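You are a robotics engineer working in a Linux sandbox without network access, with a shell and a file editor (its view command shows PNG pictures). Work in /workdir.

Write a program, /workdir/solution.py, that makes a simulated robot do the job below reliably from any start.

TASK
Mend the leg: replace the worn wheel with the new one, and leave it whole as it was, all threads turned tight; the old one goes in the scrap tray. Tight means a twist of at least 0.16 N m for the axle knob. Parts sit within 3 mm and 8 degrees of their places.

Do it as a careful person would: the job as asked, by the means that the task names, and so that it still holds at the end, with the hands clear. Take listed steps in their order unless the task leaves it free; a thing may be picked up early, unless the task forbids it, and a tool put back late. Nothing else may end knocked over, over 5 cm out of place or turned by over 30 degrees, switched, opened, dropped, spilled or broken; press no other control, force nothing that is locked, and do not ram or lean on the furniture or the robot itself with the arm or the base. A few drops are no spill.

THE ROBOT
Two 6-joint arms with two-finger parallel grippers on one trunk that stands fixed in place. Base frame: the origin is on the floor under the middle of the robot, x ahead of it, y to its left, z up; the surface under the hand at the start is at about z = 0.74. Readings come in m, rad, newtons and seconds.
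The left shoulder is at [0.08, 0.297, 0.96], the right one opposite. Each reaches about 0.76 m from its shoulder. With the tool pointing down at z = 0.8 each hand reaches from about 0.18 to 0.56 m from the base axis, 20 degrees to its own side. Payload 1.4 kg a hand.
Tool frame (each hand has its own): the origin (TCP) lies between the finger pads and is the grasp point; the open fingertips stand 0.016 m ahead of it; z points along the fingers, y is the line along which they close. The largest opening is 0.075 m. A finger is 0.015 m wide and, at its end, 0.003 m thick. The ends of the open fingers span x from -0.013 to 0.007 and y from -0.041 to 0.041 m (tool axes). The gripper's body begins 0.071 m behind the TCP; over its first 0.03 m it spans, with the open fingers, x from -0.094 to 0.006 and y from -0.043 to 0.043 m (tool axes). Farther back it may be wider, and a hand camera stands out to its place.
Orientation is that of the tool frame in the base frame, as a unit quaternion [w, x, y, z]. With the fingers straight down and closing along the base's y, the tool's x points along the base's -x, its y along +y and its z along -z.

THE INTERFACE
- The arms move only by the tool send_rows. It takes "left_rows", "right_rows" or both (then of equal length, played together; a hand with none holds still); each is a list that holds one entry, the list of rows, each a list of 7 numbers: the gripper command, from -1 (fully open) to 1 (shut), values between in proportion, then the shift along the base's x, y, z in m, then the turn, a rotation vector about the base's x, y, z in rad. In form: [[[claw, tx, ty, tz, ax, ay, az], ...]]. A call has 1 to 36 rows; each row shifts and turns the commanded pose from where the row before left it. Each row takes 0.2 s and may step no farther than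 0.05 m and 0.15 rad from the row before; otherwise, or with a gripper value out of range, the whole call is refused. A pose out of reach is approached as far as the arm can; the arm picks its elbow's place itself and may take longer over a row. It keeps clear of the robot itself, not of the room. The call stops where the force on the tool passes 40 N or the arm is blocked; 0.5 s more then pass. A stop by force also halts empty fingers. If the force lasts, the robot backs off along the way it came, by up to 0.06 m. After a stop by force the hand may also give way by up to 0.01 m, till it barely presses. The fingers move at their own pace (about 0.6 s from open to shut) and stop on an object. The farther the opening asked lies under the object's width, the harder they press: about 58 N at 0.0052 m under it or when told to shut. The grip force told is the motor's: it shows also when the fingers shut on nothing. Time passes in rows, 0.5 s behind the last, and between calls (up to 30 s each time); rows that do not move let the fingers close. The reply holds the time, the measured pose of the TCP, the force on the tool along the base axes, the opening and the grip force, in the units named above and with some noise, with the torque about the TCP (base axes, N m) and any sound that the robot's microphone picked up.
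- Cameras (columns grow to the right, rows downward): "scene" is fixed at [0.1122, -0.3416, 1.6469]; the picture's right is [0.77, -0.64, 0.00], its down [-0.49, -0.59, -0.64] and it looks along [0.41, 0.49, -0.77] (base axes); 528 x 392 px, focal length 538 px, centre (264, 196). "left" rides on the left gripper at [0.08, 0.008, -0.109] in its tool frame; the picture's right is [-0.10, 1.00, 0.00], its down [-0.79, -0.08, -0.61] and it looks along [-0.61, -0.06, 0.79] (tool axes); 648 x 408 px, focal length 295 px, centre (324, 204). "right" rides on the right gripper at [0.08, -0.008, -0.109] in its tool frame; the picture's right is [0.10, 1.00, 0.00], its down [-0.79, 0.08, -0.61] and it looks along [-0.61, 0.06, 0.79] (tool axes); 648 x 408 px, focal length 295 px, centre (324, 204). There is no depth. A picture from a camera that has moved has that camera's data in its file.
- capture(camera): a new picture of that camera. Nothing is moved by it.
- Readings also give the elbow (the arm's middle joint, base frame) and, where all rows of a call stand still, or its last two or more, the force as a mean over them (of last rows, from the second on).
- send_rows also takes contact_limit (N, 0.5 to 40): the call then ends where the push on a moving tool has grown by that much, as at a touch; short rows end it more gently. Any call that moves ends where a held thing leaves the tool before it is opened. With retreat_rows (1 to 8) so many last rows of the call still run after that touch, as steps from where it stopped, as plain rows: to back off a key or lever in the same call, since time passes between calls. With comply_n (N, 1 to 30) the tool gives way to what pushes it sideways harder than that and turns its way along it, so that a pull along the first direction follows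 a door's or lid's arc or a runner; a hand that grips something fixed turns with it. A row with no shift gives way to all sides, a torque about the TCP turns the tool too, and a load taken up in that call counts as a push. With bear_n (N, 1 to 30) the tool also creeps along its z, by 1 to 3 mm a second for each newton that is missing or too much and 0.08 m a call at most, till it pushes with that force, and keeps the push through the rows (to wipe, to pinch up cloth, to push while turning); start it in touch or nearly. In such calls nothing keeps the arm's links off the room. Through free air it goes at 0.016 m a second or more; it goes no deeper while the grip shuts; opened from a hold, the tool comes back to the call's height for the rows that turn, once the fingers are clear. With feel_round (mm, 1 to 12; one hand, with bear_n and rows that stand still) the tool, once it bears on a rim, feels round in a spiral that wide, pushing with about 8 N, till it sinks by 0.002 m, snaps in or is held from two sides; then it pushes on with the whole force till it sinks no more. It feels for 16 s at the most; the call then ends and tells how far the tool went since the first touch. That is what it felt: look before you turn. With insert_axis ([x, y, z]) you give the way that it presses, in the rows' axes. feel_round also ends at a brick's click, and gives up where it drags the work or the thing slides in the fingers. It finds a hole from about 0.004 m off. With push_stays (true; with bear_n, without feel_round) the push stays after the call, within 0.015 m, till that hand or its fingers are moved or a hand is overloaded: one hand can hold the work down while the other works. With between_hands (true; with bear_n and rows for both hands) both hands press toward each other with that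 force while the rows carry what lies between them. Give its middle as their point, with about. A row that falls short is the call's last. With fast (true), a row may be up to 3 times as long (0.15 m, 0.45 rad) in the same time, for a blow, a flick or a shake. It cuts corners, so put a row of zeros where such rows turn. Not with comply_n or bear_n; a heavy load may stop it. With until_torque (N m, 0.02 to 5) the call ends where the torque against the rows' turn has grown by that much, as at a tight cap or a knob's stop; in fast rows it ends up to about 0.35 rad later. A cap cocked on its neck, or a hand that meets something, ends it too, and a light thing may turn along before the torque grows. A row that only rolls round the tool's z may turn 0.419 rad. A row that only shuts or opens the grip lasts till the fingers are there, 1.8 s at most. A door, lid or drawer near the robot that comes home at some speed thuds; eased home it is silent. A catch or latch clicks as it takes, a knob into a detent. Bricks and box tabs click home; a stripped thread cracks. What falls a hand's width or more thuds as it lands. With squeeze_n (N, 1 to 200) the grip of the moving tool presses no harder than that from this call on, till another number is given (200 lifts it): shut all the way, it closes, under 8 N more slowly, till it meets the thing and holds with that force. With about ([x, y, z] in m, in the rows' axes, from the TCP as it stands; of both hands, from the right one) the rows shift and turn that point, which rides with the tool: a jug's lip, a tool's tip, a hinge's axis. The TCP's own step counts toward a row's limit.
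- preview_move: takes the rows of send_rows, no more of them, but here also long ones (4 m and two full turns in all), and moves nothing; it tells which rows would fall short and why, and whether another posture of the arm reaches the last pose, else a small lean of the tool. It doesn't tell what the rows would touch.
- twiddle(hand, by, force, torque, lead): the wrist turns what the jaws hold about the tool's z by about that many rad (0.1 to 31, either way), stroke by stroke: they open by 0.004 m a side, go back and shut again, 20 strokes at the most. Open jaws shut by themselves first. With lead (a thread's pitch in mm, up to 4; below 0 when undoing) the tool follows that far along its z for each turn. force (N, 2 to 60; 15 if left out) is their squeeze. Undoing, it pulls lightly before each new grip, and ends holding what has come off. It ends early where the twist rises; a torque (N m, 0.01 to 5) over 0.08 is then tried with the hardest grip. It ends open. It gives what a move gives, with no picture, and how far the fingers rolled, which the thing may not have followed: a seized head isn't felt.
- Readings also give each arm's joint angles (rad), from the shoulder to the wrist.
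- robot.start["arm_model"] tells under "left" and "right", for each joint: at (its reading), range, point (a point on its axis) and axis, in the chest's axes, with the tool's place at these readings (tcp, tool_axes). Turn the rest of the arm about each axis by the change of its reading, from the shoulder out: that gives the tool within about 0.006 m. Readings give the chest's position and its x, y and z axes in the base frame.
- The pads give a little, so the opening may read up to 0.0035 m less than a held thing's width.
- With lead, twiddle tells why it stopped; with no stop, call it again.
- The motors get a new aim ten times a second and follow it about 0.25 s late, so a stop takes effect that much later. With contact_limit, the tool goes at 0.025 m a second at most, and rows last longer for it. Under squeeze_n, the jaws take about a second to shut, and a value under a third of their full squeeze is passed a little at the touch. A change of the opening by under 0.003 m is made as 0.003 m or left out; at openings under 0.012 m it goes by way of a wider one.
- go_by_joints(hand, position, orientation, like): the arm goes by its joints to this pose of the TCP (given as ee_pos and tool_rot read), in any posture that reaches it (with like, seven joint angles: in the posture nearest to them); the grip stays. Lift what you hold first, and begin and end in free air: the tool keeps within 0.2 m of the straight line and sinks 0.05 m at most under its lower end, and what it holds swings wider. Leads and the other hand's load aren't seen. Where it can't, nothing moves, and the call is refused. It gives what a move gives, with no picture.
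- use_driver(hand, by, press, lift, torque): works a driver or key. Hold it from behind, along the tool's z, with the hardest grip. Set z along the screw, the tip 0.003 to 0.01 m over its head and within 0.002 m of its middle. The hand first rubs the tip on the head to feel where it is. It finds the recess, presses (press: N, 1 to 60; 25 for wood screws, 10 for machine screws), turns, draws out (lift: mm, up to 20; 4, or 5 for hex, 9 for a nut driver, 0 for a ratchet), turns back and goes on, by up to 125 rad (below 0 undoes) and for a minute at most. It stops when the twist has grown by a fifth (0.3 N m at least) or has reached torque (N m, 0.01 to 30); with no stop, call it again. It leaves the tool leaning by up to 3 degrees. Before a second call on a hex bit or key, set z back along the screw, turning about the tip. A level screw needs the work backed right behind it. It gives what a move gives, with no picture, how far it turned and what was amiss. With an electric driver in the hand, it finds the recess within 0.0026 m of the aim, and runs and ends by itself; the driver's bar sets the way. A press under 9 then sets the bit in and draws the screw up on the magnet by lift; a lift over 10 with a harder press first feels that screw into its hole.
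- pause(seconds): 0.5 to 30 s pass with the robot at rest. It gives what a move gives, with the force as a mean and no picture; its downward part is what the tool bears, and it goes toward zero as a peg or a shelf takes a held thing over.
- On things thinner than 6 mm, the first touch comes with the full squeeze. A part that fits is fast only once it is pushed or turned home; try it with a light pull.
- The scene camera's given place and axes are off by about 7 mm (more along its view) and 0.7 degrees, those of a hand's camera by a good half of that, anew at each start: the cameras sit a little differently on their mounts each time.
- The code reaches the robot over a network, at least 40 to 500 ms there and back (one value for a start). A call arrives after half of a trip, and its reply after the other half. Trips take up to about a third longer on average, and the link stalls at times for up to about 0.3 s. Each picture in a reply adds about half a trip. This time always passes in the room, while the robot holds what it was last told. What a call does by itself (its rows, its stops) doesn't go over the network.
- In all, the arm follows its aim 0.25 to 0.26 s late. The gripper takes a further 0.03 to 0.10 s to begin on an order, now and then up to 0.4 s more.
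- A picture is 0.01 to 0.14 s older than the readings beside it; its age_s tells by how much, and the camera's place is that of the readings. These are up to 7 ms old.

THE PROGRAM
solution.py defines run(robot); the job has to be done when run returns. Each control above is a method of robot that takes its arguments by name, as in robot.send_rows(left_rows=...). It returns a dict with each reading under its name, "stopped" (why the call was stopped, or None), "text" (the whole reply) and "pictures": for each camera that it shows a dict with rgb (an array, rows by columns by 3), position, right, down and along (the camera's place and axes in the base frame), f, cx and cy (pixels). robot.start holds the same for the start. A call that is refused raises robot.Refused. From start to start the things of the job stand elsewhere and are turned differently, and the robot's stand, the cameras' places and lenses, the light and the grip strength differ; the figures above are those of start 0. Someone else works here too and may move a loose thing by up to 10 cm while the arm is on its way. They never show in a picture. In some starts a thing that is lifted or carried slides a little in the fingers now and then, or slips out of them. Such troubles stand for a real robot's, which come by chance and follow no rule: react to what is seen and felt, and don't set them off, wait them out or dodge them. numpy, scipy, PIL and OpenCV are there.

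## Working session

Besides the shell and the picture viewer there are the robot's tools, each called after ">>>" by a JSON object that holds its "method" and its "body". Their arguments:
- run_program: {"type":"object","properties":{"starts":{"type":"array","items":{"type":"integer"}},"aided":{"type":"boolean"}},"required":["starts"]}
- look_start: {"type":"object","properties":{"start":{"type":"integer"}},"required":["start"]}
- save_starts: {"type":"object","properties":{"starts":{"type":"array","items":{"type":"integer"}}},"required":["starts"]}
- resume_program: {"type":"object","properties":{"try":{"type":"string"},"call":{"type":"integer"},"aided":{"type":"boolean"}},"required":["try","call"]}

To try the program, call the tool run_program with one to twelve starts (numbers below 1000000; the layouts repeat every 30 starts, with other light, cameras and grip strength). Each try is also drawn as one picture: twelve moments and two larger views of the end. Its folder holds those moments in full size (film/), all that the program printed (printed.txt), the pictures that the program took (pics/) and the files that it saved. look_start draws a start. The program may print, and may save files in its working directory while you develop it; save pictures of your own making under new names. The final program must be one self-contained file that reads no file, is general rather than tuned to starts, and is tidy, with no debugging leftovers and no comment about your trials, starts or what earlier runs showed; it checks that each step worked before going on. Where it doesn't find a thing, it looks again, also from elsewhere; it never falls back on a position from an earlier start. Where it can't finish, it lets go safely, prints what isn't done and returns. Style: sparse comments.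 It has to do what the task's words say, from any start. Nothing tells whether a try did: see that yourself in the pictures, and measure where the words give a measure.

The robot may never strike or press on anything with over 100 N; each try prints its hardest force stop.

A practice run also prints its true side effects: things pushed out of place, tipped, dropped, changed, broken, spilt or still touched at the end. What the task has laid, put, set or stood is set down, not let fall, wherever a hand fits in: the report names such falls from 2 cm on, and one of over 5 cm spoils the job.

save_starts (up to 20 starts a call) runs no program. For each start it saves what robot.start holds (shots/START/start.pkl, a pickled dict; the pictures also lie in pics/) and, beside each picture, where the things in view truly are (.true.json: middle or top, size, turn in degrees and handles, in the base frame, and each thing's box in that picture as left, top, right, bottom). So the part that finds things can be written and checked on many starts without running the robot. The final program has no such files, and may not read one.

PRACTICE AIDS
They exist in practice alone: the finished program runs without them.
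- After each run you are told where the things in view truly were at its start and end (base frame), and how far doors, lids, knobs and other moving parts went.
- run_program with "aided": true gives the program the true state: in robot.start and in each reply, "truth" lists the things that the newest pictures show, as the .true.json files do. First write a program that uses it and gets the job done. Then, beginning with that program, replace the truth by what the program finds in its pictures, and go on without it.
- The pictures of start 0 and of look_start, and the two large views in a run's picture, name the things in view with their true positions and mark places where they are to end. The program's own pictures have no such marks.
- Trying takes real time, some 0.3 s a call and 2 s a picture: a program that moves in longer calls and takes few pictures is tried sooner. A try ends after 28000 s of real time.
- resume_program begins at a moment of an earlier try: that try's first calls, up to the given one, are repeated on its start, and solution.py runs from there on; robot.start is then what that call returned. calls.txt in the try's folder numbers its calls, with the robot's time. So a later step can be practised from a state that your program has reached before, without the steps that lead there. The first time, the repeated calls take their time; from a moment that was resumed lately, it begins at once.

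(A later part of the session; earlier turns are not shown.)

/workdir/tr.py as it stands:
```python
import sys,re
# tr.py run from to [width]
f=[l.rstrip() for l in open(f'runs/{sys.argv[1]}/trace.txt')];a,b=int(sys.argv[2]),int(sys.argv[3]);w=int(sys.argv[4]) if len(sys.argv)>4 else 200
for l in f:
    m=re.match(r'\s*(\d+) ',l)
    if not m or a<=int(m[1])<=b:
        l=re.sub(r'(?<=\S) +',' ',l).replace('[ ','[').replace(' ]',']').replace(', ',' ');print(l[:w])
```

```bash
cd /workdir; python tr.py 011_start4 160 187 190; echo ....; python tr.py 011_start4 249 274 190
```

```text
160 r t260 n2 at [400. -52.4 882.3] az89.3 lag [-2.6 1.3 -20.1] [-0.3 0.8 -0.2] trim [0.7 -0.2 9.3] f [0.0 -0.2 -8.6] [0.02 0.08 0.01] w29.9
161 r t260 n1 at [401. -51.8 881.5] az89.4 lag [-1.6 1.9 -8.9] [-0.1 0.4 -0.] trim [0.7 -0.2 9.3] f [2.2 1.3 0.8] [-0.04 0.12 0.03] w29.9
161 regrip right -60.0
162 r t262 n2 at [401.3 -51.9 881.3] az89.5 lag [-1.2 1.6 -9.1] [-0.1 0.4 -0.] trim [0.7 -0.2 9.3] f [0.6 0.7 0.5] [0.02 0.02 -0.06] w46.0
163 see r leg 0.64/241 innov [-0.2 -0.4 0.1] [-0. 0. -0.2] | true [430. 9. 803.] tilt 0 yaw -111.0 est [401.3 -53.1 740.2] -111.9
163 see r knob 0.71/74 innov [0. 0. 0.1] [-0. 0.1 -4.2] | in leg [0. 0.1 119.4] lean 0.0 yaw -42.6 | true [406. -54. 860.] tilt 0 yaw -154.0 est [401.5 -53.3 859.6] -154.4
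164 r t266 n16 at [399.1 -51.3 881.9] az-33.7 lag [-1.3 0.1 -8.9] [-0.6 0.2 0.4] trim [0.7 -0.2 9.3] f [-2.7 -2.5 -0.8] [0.0 -0.02 0.0] w46.0
165 r t267 n1 at [399.5 -52.1 882.2] az-34.0 lag [-1.7 0.8 -8.6] [-0.4 0.2 0.2] trim [0.7 -0.2 9.3] f [0.1 0.9 0.1] [0.01 -0.03 0.01] w46.0
165 clasp right knob
166 r t269 n3 at [400. -52.7 884.5] az-34.1 lag [-1.2 0.1 -6.3] [-0.3 0.1 0.1] trim [0.7 -0.2 9.3] f [-1.2 -0.9 -0.2] [0.03 0.01 -0.04] w30.9 {'squeeze_n': 30}
166 twist right 120
167 r t273 n16 at [401.9 -55.1 885.4] az85.5 lag [-1.4 1.1 -8.7] [0.3 0.2 -0.4] trim [0.7 -0.2 9.3] f [2.8 2.8 0.8] [-0.01 0.03 -0.04] w30.7
168 r t274 n2 at [401.4 -55.3 895.6] az85.4 lag [-1.2 0.1 -11.] [-0.1 0.3 -0.3] trim [0.7 -0.2 9.3] f [-1.1 -0.8 -1.9] [-0.04 0.04 0.0] w30.7
168 pull_off right knob
168 take_over right knob
169 r t274 n1 at [402. -54.9 902.] az85.4 lag [0.1 0.5 -10.9] [-0.2 0.5 -0.2] trim [0.7 -0.2 9.3] f [1.7 1.7 -1.1] [-0.02 0.0 -0.02] w30.7 {'contact_limit': 10}
170 see r knob 0.58/59 innov [0.8 -1. -1.] [1. -0.4 0.6] | in leg [-0.9 0.9 137.5] lean 1.3 yaw 77.5 inhand [3.3 0.1 26.2] | true [406. -54. 878.] tilt 1 yaw -34.0 est [402.6 -52.8 877.6] -3
170 free_spot right knob
171 {'stopped': None 'text': 'every row is in reach' 'every row is in reach': '' 'truth': [{'name': 'clamped rollator leg' 'centre': [0.43 0.009 0.803] 'size': [0.265 0.1 0.126] 'yaw': -111.
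171 set_down right [0.28 -0.18 0.74]
172 r t277 n8 at [276.6 -179.3 895.6] az29.2 lag [-2.3 0.4 -10.2] [-0.2 0.1 0.3] trim [0. 0. 0.] f [3.3 0.1 0.2] [-0.02 0.02 0.03] w30.7
173 r t278 n3 at [279.3 -177.5 794.8] az28.5 lag [-0.9 3.7 -6.8] [-0.1 -0.4 0.1] trim [0. 0. 0.] f [-1.9 -0.8 0.6] [0.01 -0.03 0.0] w30.7
174 see r knob 0.78/80 innov [0.1 -0.2 0.1] [-0.3 -0.3 0.2] | in leg [160.1 -66.8 28.5] lean 0.4 yaw 20.9 inhand [3.4 0.1 26.2] | true [285. -179. 769.] tilt 0 yaw -91.0 est [279.6 -176.9 76
175 r t280 n1 at [278.7 -177.2 767.7] az28.4 lag [-1.3 3.5 -6.9] [-0.1 -0.2 -0.2] trim [0. 0. 0.] f [-1.1 -1.2 -0.1] [-0.02 0.03 0.0] w30.7
176 r t280 n1 at [277. -180.4 771.3] az29.0 lag [-3.2 1.9 -8.9] [-0.5 0.3 0.] trim [0.8 -2.6 5.5] f [-0.3 -0.5 -0.5] [-0.01 -0.04 0.01] w30.7
177 r t281 n1 at [281.2 -181.1 774.1] az28.5 lag [-1.5 2. -8.6] [-0.4 0.1 0.] trim [3.1 -2.6 8.1] f [1.4 1.0 -1.8] [-0.04 0.01 -0.01] w30.7
177 sink [[-0.869 -0.479 0.124 0.28] [-0.473 0.878 0.074 -0.18] [-0.144 0.006 -0.99 0.767] [0.0 0.0 0.0 1.0]] 0.02
178 r t282 n1 at [283.5 -181.5 773.1] az28.4 lag [0.8 1.6 -6.] [-0.1 -0.4 -0.1] trim [3.1 -2.6 8.1] f [-0.6 0.2 0.1] [-0.03 0.0 0.01] w30.7
179 r t283 n1 at [281.6 -182.1 770.] az28.3 lag [0.4 1. -6.2] [-0.1 -0.4 -0.2] trim [1.2 -2.1 8.1] f [0.2 -0.9 1.0] [0.0 0.05 0.01] w30.7
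180 r t284 n1 at [280.4 -181.4 766.6] az28.5 lag [0.2 0.8 -6.6] [0. -0.2 -0.1] trim [0.3 -1.3 8.1] f [-0.6 -0.3 0.2] [-0.04 0.02 -0.01] w30.7
181 r t284 n1 at [280.5 -181.4 765.8] az28.5 lag [0.8 0. -4.3] [0.1 -0.3 -0.2] trim [-0. -0.8 8.1] f [-0.7 0.4 4.4] [-0.02 -0.02 -0.02] w30.7
182 r t285 n1 at [280.5 -181.4 765.6] az28.5 lag [0.9 -0. -1.5] [0.1 -0.3 -0.2] trim [-0. -0.8 8.1] f [-1.4 -0.8 7.7] [-0.04 0.0 -0.01] w30.7
183 r t286 n1 at [280.8 -181.4 765.1] az28.4 lag [1.6 -0.7 1.] [0.2 -0.2 -0.5] trim [-0. -0.8 8.1] f [-0.9 0.1 9.6] [-0.04 -0.03 -0.06] w30.7
184 r t287 n1 at [280.7 -182.1 766.] az28.7 lag [1.1 -0.9 -6.2] [0.1 -0.3 -0.1] trim [-0. -0.8 8.1] f [-0.8 -0.4 0.0] [0.0 -0.01 -0.03] w30.7
184 let_go right
185 r t288 n2 at [280.5 -182.1 766.] az28.8 lag [0.9 -0.7 -6.2] [0. -0.2 0.] trim [-0. -0.8 8.1] f [0.4 0.3 0.8] [0.01 0.0 -0.05] w51.7
186 r t289 n2 at [278.9 -182.8 811.1] az28.8 lag [-1.7 0.4 -8.2] [-0.3 0.1 -0.1] trim [-0. -0.8 8.1] f [1.0 -0.4 -1.6] [0.02 -0.02 0.04] w51.7
187 see r knob 0.69/68 innov [-0.5 -0.8 1.3] [0.1 0.1 0.] | in leg [163.9 -64.8 0.] lean 0.1 yaw 20.9 | true [286. -183. 740.] tilt 0 yaw -90.0 est [280.2 -181.2 740.6] -91.0
187 take right cover
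187 approach right cover
....
249 r t347 n1 at [400.1 -53.8 843.8] az36.1 lag [0.1 -0.8 -8.8] [-0.2 0.3 -0.2] trim [-0.3 0.9 9.1] f [-0.1 0.3 -0.1] [-0.03 -0.01 -0.01] w53.6
250 see r leg 0.55/212 innov [0.2 0.4 0.2] [-0. -0. 0.1] | true [430. 9. 803.] tilt 0 yaw -111.0 est [401.3 -53.2 740.6] -111.9
250 see r worn wheel 0.59/168 innov [0.1 0.1 0.1] [0. -0.1 -0.] | in leg [0. 0. 57.] lean 0.0 yaw -0.9 | true [406. -54. 797.] tilt 0 yaw -111.0 est [401.5 -53.3 797.6] -112.8
250 clasp right worn wheel
251 r t349 n3 at [400. -54.2 843.5] az36.1 lag [0.1 -1.2 -8.9] [-0.5 0.2 -0.2] trim [-0.3 0.9 9.1] f [-0.4 0.1 0.1] [0.01 -0.02 0.02] w32.5 {'squeeze_n': 55}
251 pull_off right worn wheel
251 take_over right worn wheel
252 r t353 n3 at [398.9 -56. 923.2] az36.4 lag [-0.3 -3.1 -10.5] [-0.6 0.3 -0.2] trim [-0.3 0.9 9.1] f [-0.9 1.6 -1.2] [0.02 0.01 -0.01] w32.5 {'contact_limit': 10}
253 see r worn wheel 0.58/164 innov [0.6 -0.4 -0.6] [0.4 -0.1 0.] | in leg [2.2 -1.3 136.5] lean 0.5 yaw -0.5 inhand [5.3 0. 46.2] | true [404. -55. 876.] tilt 0 yaw -111.0 est [399.6 -54.9 
253 set_down right [0.469 -0.251 0.745] tray
254 r t356 n8 at [469.8 -249.1 920.4] az7.2 lag [1.8 0.5 -10.6] [-0.3 0.1 0.1] trim [0. 0. 0.] f [-4.0 -1.3 -2.8] [0.01 -0.03 -0.02] w32.5
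255 r t357 n4 at [468.8 -250. 818.4] az6.9 lag [0.6 0.8 -7.6] [-0.3 0.2 -0.] trim [0. 0. 0.] f [4.5 0.3 -2.6] [0.04 0.05 0.03] w32.5
256 see r worn wheel 0.56/158 innov [0.1 -0.1 0.1] [-0.1 -0.1 0.] | in leg [157. 136.2 32.] lean 0.4 yaw -30.2 inhand [5.3 0. 46.1] | true [476. -249. 772.] tilt 0 yaw -141.0 est [469.2 -249
257 r t358 n1 at [467. -249.5 791.] az6.8 lag [-1.3 1.5 -8.] [-0.2 0.4 -0.1] trim [0. 0. 0.] f [-1.7 0.0 -0.9] [0.01 0.04 0.02] w32.5
258 r t359 n1 at [466.2 -250.1 793.5] az6.7 lag [-3.1 1.6 -12.] [-0.5 1. -0.3] trim [1.1 -1. 6.4] f [0.1 -1.4 -1.6] [-0.03 -0.02 -0.01] w32.5
259 r t360 n1 at [469.4 -251.2 802.2] az7.2 lag [-0.5 0.1 -1.2] [0.1 0. 0.1] trim [1.7 -0.6 4.4] f [-3.8 0.5 -0.6] [-0.04 -0.03 -0.01] w32.5
260 r t361 n1 at [470.7 -251.3 803.2] az7.2 lag [1.6 0.1 2.4] [0.1 -0.5 0.5] trim [0.8 -0.3 1.9] f [-3.1 -0.7 -0.5] [0.0 -0.02 0.01] w32.5
261 r t362 n1 at [469.1 -251.1 800.6] az6.9 lag [1.9 -0.6 3.1] [0.3 -0.5 0.4] trim [-1.1 0.2 -1.5] f [-1.0 0.4 -2.6] [-0.03 -0.02 0.02] w32.5
261 sink [[-0.984 -0.12 0.134 0.468] [-0.118 0.993 0.018 -0.251] [-0.135 0.002 -0.991 0.791] [0.0 0.0 0.0 1.0]] 0.02
262 r t362 n1 at [470. -251. 800.4] az6.9 lag [2.8 -0.1 4.3] [0.2 -0.8 0.4] trim [-1.1 0.2 -1.5] f [0.3 -0.2 -0.7] [-0.05 -0.03 0.04] w32.5
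263 r t363 n1 at [468.3 -251.1 795.7] az6.9 lag [2. -0.7 2.6] [0.4 -0.9 0.4] trim [-1.9 0.3 -1.5] f [0.8 -0.6 -0.9] [0.01 -0.03 -0.02] w32.5
264 r t364 n1 at [468.4 -251.5 793.3] az6.8 lag [2.1 -1.5 3.2] [0.5 -1.1 0.3] trim [-1.9 0.4 -1.5] f [0.0 1.3 -0.8] [0.0 -0.01 0.01] w32.5
265 r t365 n1 at [467.5 -252.4 789.6] az6.6 lag [1.1 -2. 2.4] [0.1 -0.7 0.2] trim [-1.9 0.7 -1.5] f [-1.7 0.2 -0.7] [0.03 0.0 -0.01] w32.5
266 r t366 n1 at [468.1 -252.5 789.4] az6.7 lag [1.8 -2.8 5.2] [0.2 -0.7 0.1] trim [-1.9 0.7 -1.5] f [-1.0 0.4 0.2] [0.01 0.03 -0.02] w32.5
267 r t367 n1 at [468.2 -252.4 789.2] az6.7 lag [1.9 -2.3 8.1] [0.2 -0.7 0.2] trim [-1.9 0.7 -1.5] f [0.9 0.3 1.2] [-0.04 0.03 0.03] w32.5
268 r t367 n1 at [468.2 -252.3 789.] az6.7 lag [1.9 -2.2 10.9] [0.2 -0.7 0.2] trim [-1.9 0.7 -1.5] f [-1.2 0.0 3.6] [-0.07 0.06 -0.02] w32.5
269 r t368 n1 at [468.2 -252.3 789.7] az6.7 lag [1.9 -2.2 3.2] [0.2 -0.8 0.2] trim [-1.9 0.7 -1.5] f [0.4 1.0 -0.2] [-0.01 0.02 0.0] w32.5
269 let_go right
270 r t369 n2 at [468.3 -252.4 789.8] az6.7 lag [1.9 -2.2 3.3] [0.1 -0.9 0.2] trim [-1.9 0.7 -1.5] f [0.8 0.3 -0.2] [0.02 0.01 -0.02] w54.3
271 r t370 n2 at [469.5 -253.2 835.7] az6.7 lag [3.3 -1.8 2.4] [0.4 -0.9 0.4] trim [-1.9 0.7 -1.5] f [0.5 0.7 -0.1] [0.0 0.0 -0.01] w54.3
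272 see r worn wheel 0.61/195 innov [-0.1 0.3 -0.9] [0.2 -0.3 -0.5] | in leg [159.3 137.3 4.4] lean 0.1 yaw -33.8 | true [476. -251. 744.] tilt 0 yaw -141.0 est [469.3 -252.1 744.5] -145.7
272 withdraw right
273 r t373 n9 at [300. -249.6 1021.2] az10.0 lag [2.9 1.7 6.] [0.5 -1.1 0.1] trim [0. 0. 0.] f [1.4 0.3 1.3] [0.03 0.04 -0.03] w54.3
274 r t374 n1 at [299.4 -249.7 1020.6] az10.1 lag [2.5 0.8 5.] [0.4 -1. 0.1] trim [0. 0. 0.] f [-0.4 -0.6 0.3] [0.02 0.01 -0.01] w54.3
274 least_tilt left [array([0.4 -0.1 0.8]) array([0.4 -0.1 0.9]) array([0.5 0.3 0.8])]
274 take left new wheel
274 approach left new wheel
```

```bash
cd /workdir; python tr.py 011_start4 293 348 185
```

```text
293 see l new wheel 0.55/162 innov [0.8 0.2 0.6] [-0.1 0.2 0.1] | in leg [-340.9 -18.8 -0.5] lean 0.1 yaw 112.2 | true [511. 272. 740.] tilt 0 yaw -104.0 est [514.7 268.4 740.] -0.0
293 clasp left new wheel
294 l t391 n3 at [512.9 268.4 785.3] az-4.0 lag [0.2 -0.9 2.7] [0. 0.1 -0.1] trim [1.8 1.6 -2.9] f [0.2 -0.2 0.7] [0.01 0.07 0.02] w32.8 {'squeeze_n': 55}
294 take_over left new wheel
295 l t392 n1 at [508.3 269.1 804.7] az-4.0 lag [-6.4 -0.9 -7.4] [0. 1.7 -0.2] trim [1.8 1.6 -2.9] f [4.1 -1.3 -1.7] [-0.01 0.01 0.03] w32.8
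296 see l new wheel 0.56/157 innov [-0.6 -0. -0.1] [-0. 0.3 0.] | in leg [-339.5 -23.5 18.9] lean 1.3 yaw 112.1 inhand [10. 0.1 44.3] | true [507. 272. 759.] tilt 1 yaw -104.0 est [509.
296 seat left
296 mount left 0.057
297 l t396 n14 at [400.9 -56.6 931.6] az-45.7 lag [-3.3 -3.6 -4.8] [0.7 0.5 0.] trim [0. 0. 0.] f [-4.3 4.8 -3.7] [-0.03 0.01 -0.02] w32.5
298 l t396 n1 at [400.4 -56.4 930.] az-45.8 lag [-2.1 -2.5 -6.2] [0.8 0.8 0.2] trim [0. 0. 0.] f [-0.4 -0.1 -0.9] [0.0 0.0 0.02] w32.5
298 watch right
299 r t399 n9 at [346.8 -223.1 973.5] az70.8 lag [3. -1.6 4.1] [1.2 -0.3 0.1] trim [0. 0. 0.] f [-1.9 0.8 0.5] [-0.04 0.01 -0.04] w54.3
300 r t400 n1 at [347.4 -224.6 973.2] az70.8 lag [3.4 -1.9 3.7] [1.1 -0.4 0.3] trim [0. 0. 0.] f [-0.9 0.5 0.0] [0.02 -0.02 0.01] w54.3
301 see l leg 0.56/42 innov [-3.4 3.9 -0.2] [-0.1 0.1 0.4] | true [430. 9. 803.] tilt 0 yaw -111.0 est [404.8 -56.3 739.9] -112.3
301 see l new wheel 0.54/152 innov [0.1 -0.2 -0.] [-0.4 -0.1 -0.] | in leg [6.3 -5.5 144.2] lean 1.0 yaw 70.3 inhand [10. -0. 44.5] | true [397. -59. 884.] tilt 1 yaw -145.0 est [397.6 
302 see r leg 0.64/154 innov [2.7 1.6 -0.2] [-0. -0.2 -0.] | true [430. 9. 803.] tilt 0 yaw -111.0 est [404.1 -56.9 739.9] -112.3
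302 see r new wheel 0.62/141 innov [-0.6 -0.7 -0.9] [0.7 -0.1 0.1] | in leg [7. -5.9 143.7] lean 0.8 yaw 70.5 inhand [10. -0. 44.5] | true [397. -59. 884.] tilt 1 yaw -145.0 est [396.9 
303 l t401 n1 at [397.9 -57.9 913.5] az-46.5 lag [-5.1 -0.7 -11.5] [1.2 1.2 -0.3] trim [0. 0. 0.] f [-2.0 0.5 -1.7] [0.01 -0.01 0.02] w32.5
304 l t402 n1 at [412.1 -53.4 936.8] az-45.3 lag [3. 1.8 1.8] [-0. -0.1 0.4] trim [4.9 1.3 9.5] f [-0.4 0.6 -3.0] [-0.01 -0.03 -0.01] w32.5
305 l t403 n1 at [407.3 -53.4 928.6] az-45.7 lag [3.8 3. 3.] [-0.3 -0.4 0.3] trim [-1.7 -1.1 0.2] f [2.9 -2.9 -1.3] [0.0 0.04 -0.02] w32.5
306 l t404 n1 at [403.2 -57.7 929.6] az-46.2 lag [3.5 2.1 6.7] [-0.4 -0.5 0.2] trim [-4.3 -3.5 -2.4] f [4.3 -3.2 -0.6] [0.03 0.08 -0.02] w32.5
307 l t405 n1 at [402.5 -56.9 923.3] az-46.2 lag [2.4 1.9 3.9] [-0.3 -0.3 0.1] trim [-3.7 -2.3 -5.9] f [1.2 -0.6 -0.7] [0.0 0.02 -0.03] w32.5
308 l t405 n1 at [403.9 -57. 928.1] az-46.1 lag [2.9 1.7 7.1] [-0.5 -0.3 0.1] trim [-2.5 -1.9 -4.3] f [-4.6 4.6 -3.6] [-0.01 0.0 -0.04] w32.5
309 see l leg 0.56/37 innov [0.8 0.1 -0.1] [-0. 0. 0.1] | true [430. 9. 803.] tilt 0 yaw -111.0 est [404.6 -57.1 739.7] -112.5
309 see l new wheel 0.53/149 innov [0. -0.1 -0.] [-0.3 -0.1 -0.] | in leg [1.2 0.2 143.2] lean 0.3 yaw 70.6 inhand [10. -0.1 44.5] | true [405. -56. 883.] tilt 1 yaw -145.0 est [404.8 -
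310 see r leg 0.64/157 innov [0.3 -0. 0.2] [-0.1 -0. 0.] | true [430. 9. 803.] tilt 0 yaw -111.0 est [404.6 -57.2 739.7] -112.5
310 see r new wheel 0.63/143 innov [-0.2 0. 0.2] [0.2 0. 0.] | in leg [1.2 0.1 143.3] lean 0.3 yaw 70.6 inhand [10. -0.1 44.5] | true [405. -56. 883.] tilt 1 yaw -145.0 est [404.6 -58.6
311 l t407 n1 at [404.4 -57.5 920.6] az-46.1 lag [3.2 1.1 7.6] [-0.3 -0.4 0.] trim [-2.5 -1.9 -4.3] f [0.7 -0.8 -1.1] [0.02 0.02 -0.04] w32.5
312 l t408 n1 at [403.3 -57.3 915.] az-46.1 lag [2.1 -0.1 4.7] [-0.1 -0.3 -0.1] trim [-3. -1. -6.9] f [3.8 -4.2 -0.7] [0.03 0.02 -0.03] w32.5
313 l t409 n1 at [402.9 -55.4 915.3] az-46.2 lag [2. 1.8 3.2] [0. -0.2 -0.1] trim [-2.5 -0.4 -5.1] f [-3.4 2.8 -2.0] [-0.03 0.01 -0.03] w32.5
314 l t410 n1 at [403.6 -57.2 919.3] az-46.0 lag [1.3 0.2 5.6] [-0.1 -0.3 -0.2] trim [-1.7 -1.2 -3.6] f [-3.6 5.5 -3.2] [-0.01 -0.01 0.0] w32.5
315 l t411 n1 at [404.4 -56.5 917.2] az-45.8 lag [2.4 0.9 5.1] [-0.2 -0.3 0.1] trim [-1.5 -0.6 -5.2] f [1.8 -0.4 -2.6] [0.03 0.02 0.02] w32.5
316 l t412 n1 at [403.9 -55.9 916.5] az-45.7 lag [2. 1.1 4.3] [-0.2 -0.4 0.3] trim [-1.9 -0.5 -5.1] f [2.9 -3.2 -0.3] [0.06 0.04 0.01] w32.5
317 see l leg 0.56/43 innov [-0.1 0.3 0.2] [-0. 0. -0.] | true [430. 9. 803.] tilt 0 yaw -111.0 est [404.6 -57.3 739.7] -112.5
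317 see l new wheel 0.53/150 innov [0. -0.1 -0.1] [-0.1 -0. -0.] | in leg [0.1 -0.5 130.5] lean 0.2 yaw 70.9 inhand [10. -0.1 44.5] | true [405. -54. 870.] tilt 0 yaw -145.0 est [404.4 
318 see r leg 0.62/138 innov [0.2 0. 0.1] [-0. -0. 0.] | true [430. 9. 803.] tilt 0 yaw -111.0 est [404.6 -57.3 739.7] -112.5
318 see r new wheel 0.63/151 innov [-0.1 -0.1 -0.3] [0.1 0. 0.] | in leg [0.2 -0.6 130.4] lean 0.2 yaw 71.0 inhand [10. -0.1 44.5] | true [405. -54. 870.] tilt 0 yaw -145.0 est [404.4 -
319 l t413 n1 at [403.4 -55.7 915.7] az-45.8 lag [1.7 1.5 3.5] [-0.1 -0.2 0.2] trim [-1.9 -0.5 -5.1] f [0.0 -0.8 -1.5] [0.0 0.01 -0.03] w32.5
320 l t414 n1 at [404.4 -56.7 920.] az-45.8 lag [2. 1. 6.5] [-0.3 -0.3 0.4] trim [-1.6 -1.2 -3.8] f [-4.0 4.5 -2.8] [-0.01 0.03 0.01] w32.5
321 l t415 n1 at [404.1 -55.8 918.7] az-46.3 lag [2.2 1.8 7.4] [-0.3 -0.3 0.1] trim [-2. -1.1 -6.] f [-5.0 4.5 -2.6] [0.02 -0.03 0.03] w32.5
322 l t416 n1 at [405. -57.1 919.2] az-46.0 lag [2.9 0.8 9.] [-0.3 -0.6 0.1] trim [-2.2 -1.6 -7.1] f [2.6 -2.9 -0.7] [0.01 0.04 -0.03] w32.5
323 l t417 n1 at [404.4 -56.1 914.3] az-46.0 lag [4. 2. 5.7] [-0.3 -0.4 0.3] trim [-3.1 -1.2 -8.7] f [-4.4 2.3 -2.8] [0.01 -0.02 0.03] w32.5
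324 l t418 n1 at [403. -56.2 915.3] az-46.1 lag [2.3 1.5 4.4] [-0.3 -0.2 0.1] trim [-3.4 -1.5 -6.3] f [3.5 -3.0 -0.5] [0.03 0.01 0.01] w32.5
324 sink [[-0.671 0.72 0.176 0.404] [0.697 0.694 -0.178 -0.056] [-0.251 0.003 -0.968 0.842] [0.0 0.0 0.0 1.0]] 0.003 0.065
325 l t418 n1 at [403.3 -55.9 909.5] az-46.1 lag [3.2 2.1 3.5] [-0.3 -0.2 0.2] trim [-3.4 -1.5 -6.3] f [1.4 -2.4 -1.4] [-0.03 0.05 0.0] w32.5
326 l t419 n1 at [403.3 -56. 907.5] az-46.1 lag [2.8 2. 4.5] [-0.3 -0.1 0.1] trim [-3.3 -1.7 -6.3] f [-1.1 1.0 -1.4] [0.02 -0.01 0.0] w32.5
327 l t420 n1 at [403.5 -56. 903.3] az-46.1 lag [2.7 2.2 3.3] [-0.3 -0.2 0.1] trim [-3.1 -1.9 -6.3] f [-2.0 1.4 -2.7] [0.0 -0.02 -0.01] w32.5
328 l t421 n1 at [402.8 -55.7 895.3] az-46.0 lag [1.7 2. 3.2] [-0.1 -0.4 0.] trim [-3.1 -1.9 -6.3] f [-0.7 1.6 -2.4] [-0.03 -0.02 -0.03] w32.5
329 l t422 n1 at [402.8 -55.8 888.] az-46.2 lag [2.3 2.6 4.] [-0.2 -0.3 0.] trim [-3.1 -1.9 -6.3] f [2.3 -1.6 0.4] [0.0 0.07 0.0] w32.5
330 l t422 n1 at [402.9 -55.7 880.5] az-46.1 lag [2.4 2.6 4.5] [-0.3 -0.4 0.1] trim [-3.1 -1.9 -6.3] f [0.7 1.2 -2.1] [0.02 0.02 -0.01] w32.5
331 l t423 n1 at [403.1 -55.9 874.5] az-46.1 lag [2.4 2.3 6.5] [-0.3 -0.5 0.1] trim [-3.1 -1.9 -6.3] f [1.2 0.2 -1.5] [0.0 0.03 0.0] w32.5
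332 l t424 n1 at [403.2 -56.1 866.7] az-46.1 lag [2.7 2.2 6.7] [-0.5 -0.5 0.1] trim [-3.1 -1.9 -6.3] f [1.3 -0.8 -0.7] [-0.01 0.03 0.01] w32.5
333 l t425 n1 at [403. -56. 859.7] az-46.0 lag [2.3 2.1 7.6] [-0.5 -0.6 0.1] trim [-3.1 -1.9 -6.3] f [1.7 -2.1 -0.8] [0.02 0.04 -0.01] w32.5
334 l t426 n1 at [402.6 -55.7 853.] az-46.0 lag [2. 2.5 8.9] [-0.5 -0.6 0.1] trim [-3.1 -1.9 -6.3] f [-3.1 3.3 -2.0] [-0.02 0.04 0.01] w32.5
335 l t426 n1 at [402.8 -55.9 847.4] az-46.0 lag [2.2 2.3 8.7] [-0.5 -0.6 0.1] trim [-3.1 -1.9 -6.3] f [0.7 1.0 -1.4] [0.03 -0.01 -0.02] w32.5
336 l t427 n1 at [402.7 -55.5 843.7] az-45.9 lag [2.1 2.7 8.] [-0.6 -0.8 0.3] trim [-3.1 -1.9 -6.3] f [-0.1 0.1 -1.1] [0.01 0.01 -0.01] w32.5
337 l t428 n1 at [402.7 -55.4 842.1] az-45.9 lag [2.1 2.8 9.4] [-0.4 -0.7 0.3] trim [-3.1 -1.9 -6.3] f [0.0 -0.6 0.6] [0.03 0.01 -0.02] w32.5
338 l t429 n1 at [402.8 -55.3 842.2] az-45.9 lag [2.4 3.1 12.5] [-0.6 -0.7 0.2] trim [-3.1 -1.9 -6.3] f [1.3 -0.5 0.8] [0.01 0.06 0.0] w32.5
339 l t430 n1 at [402.9 -55.2 841.9] az-46.0 lag [2.4 3.1 15.2] [-0.6 -0.7 0.2] trim [-3.1 -1.9 -6.3] f [1.4 -1.3 4.5] [0.02 0.03 0.01] w32.5
340 l t430 n1 at [402.7 -55.3 842.3] az-45.9 lag [1.9 2.7 7.6] [-0.4 -0.7 0.2] trim [-3.1 -1.9 -6.3] f [-1.6 1.2 -2.1] [0.01 0.03 -0.04] w32.5
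341 see l leg 0.48/61 innov [-0.3 -0.6 -0.3] [-0.2 -0.1 0.] | true [430. 9. 803.] tilt 0 yaw -111.0 est [404.7 -57.4 739.8] -112.5
341 see l new wheel 0.54/147 innov [-0.2 0. 0.1] [-0.1 0.1 -0.] | in leg [0.1 -0.1 57.3] lean 0.8 yaw 70.9 inhand [10. -0.1 44.5] | true [405. -54. 797.] tilt 1 yaw -145.0 est [404.7 -5
342 see r leg 0.59/52 innov [-0.1 -0.2 0.1] [-0. -0. 0.] | true [430. 9. 803.] tilt 0 yaw -111.0 est [404.7 -57.4 739.8] -112.5
342 see r new wheel 0.65/169 innov [-0.3 0.1 0.1] [0.1 0.1 -0.] | in leg [0.1 -0.2 57.4] lean 0.8 yaw 70.8 inhand [10. -0.1 44.5] | true [405. -54. 797.] tilt 1 yaw -145.0 est [404.6 -5
342 withdraw right
343 r t434 n9 at [299.8 -253.4 1020.6] az10.2 lag [3.5 -1.9 5.2] [0.3 -1.2 0.3] trim [0. 0. 0.] f [0.6 -1.0 -1.4] [0.02 -0.02 0.02] w54.3
344 r t435 n1 at [300.4 -251.8 1020.9] az10.2 lag [3.6 -1.2 5.3] [0.4 -1. 0.2] trim [0. 0. 0.] f [-1.6 -1.1 -1.9] [-0.01 -0.03 0.01] w54.3
344 let_go left
345 l t436 n2 at [403.3 -56.5 843.5] az-46.1 lag [2.5 2.2 8.2] [-0.6 -0.8 0.1] trim [-3.1 -1.9 -6.3] f [-1.3 0.1 -0.1] [-0.02 -0.03 0.02] w53.6
346 l t437 n2 at [404.3 -57.8 889.2] az-46.1 lag [3.8 0.3 6.9] [-0.8 -0.9 0.1] trim [-3.1 -1.9 -6.3] f [0.0 -0.2 0.1] [0.0 -0.06 0.01] w53.6
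346 withdraw left
347 l t440 n11 at [301.7 250.9 1026.3] az-9.6 lag [4.9 1. 10.4] [-0.1 -1.6 0.5] trim [0. 0. 0.] f [-0.2 -0.8 -0.3] [0.01 -0.06 0.02] w53.6
348 l t440 n1 at [301.3 252. 1026.6] az-9.7 lag [4.5 1.5 10.6] [-0. -1.5 0.2] trim [0. 0. 0.] f [-1.8 0.1 -1.6] [-0.02 0.0 0.06] w53.6
348 take right cover
348 approach right cover
```

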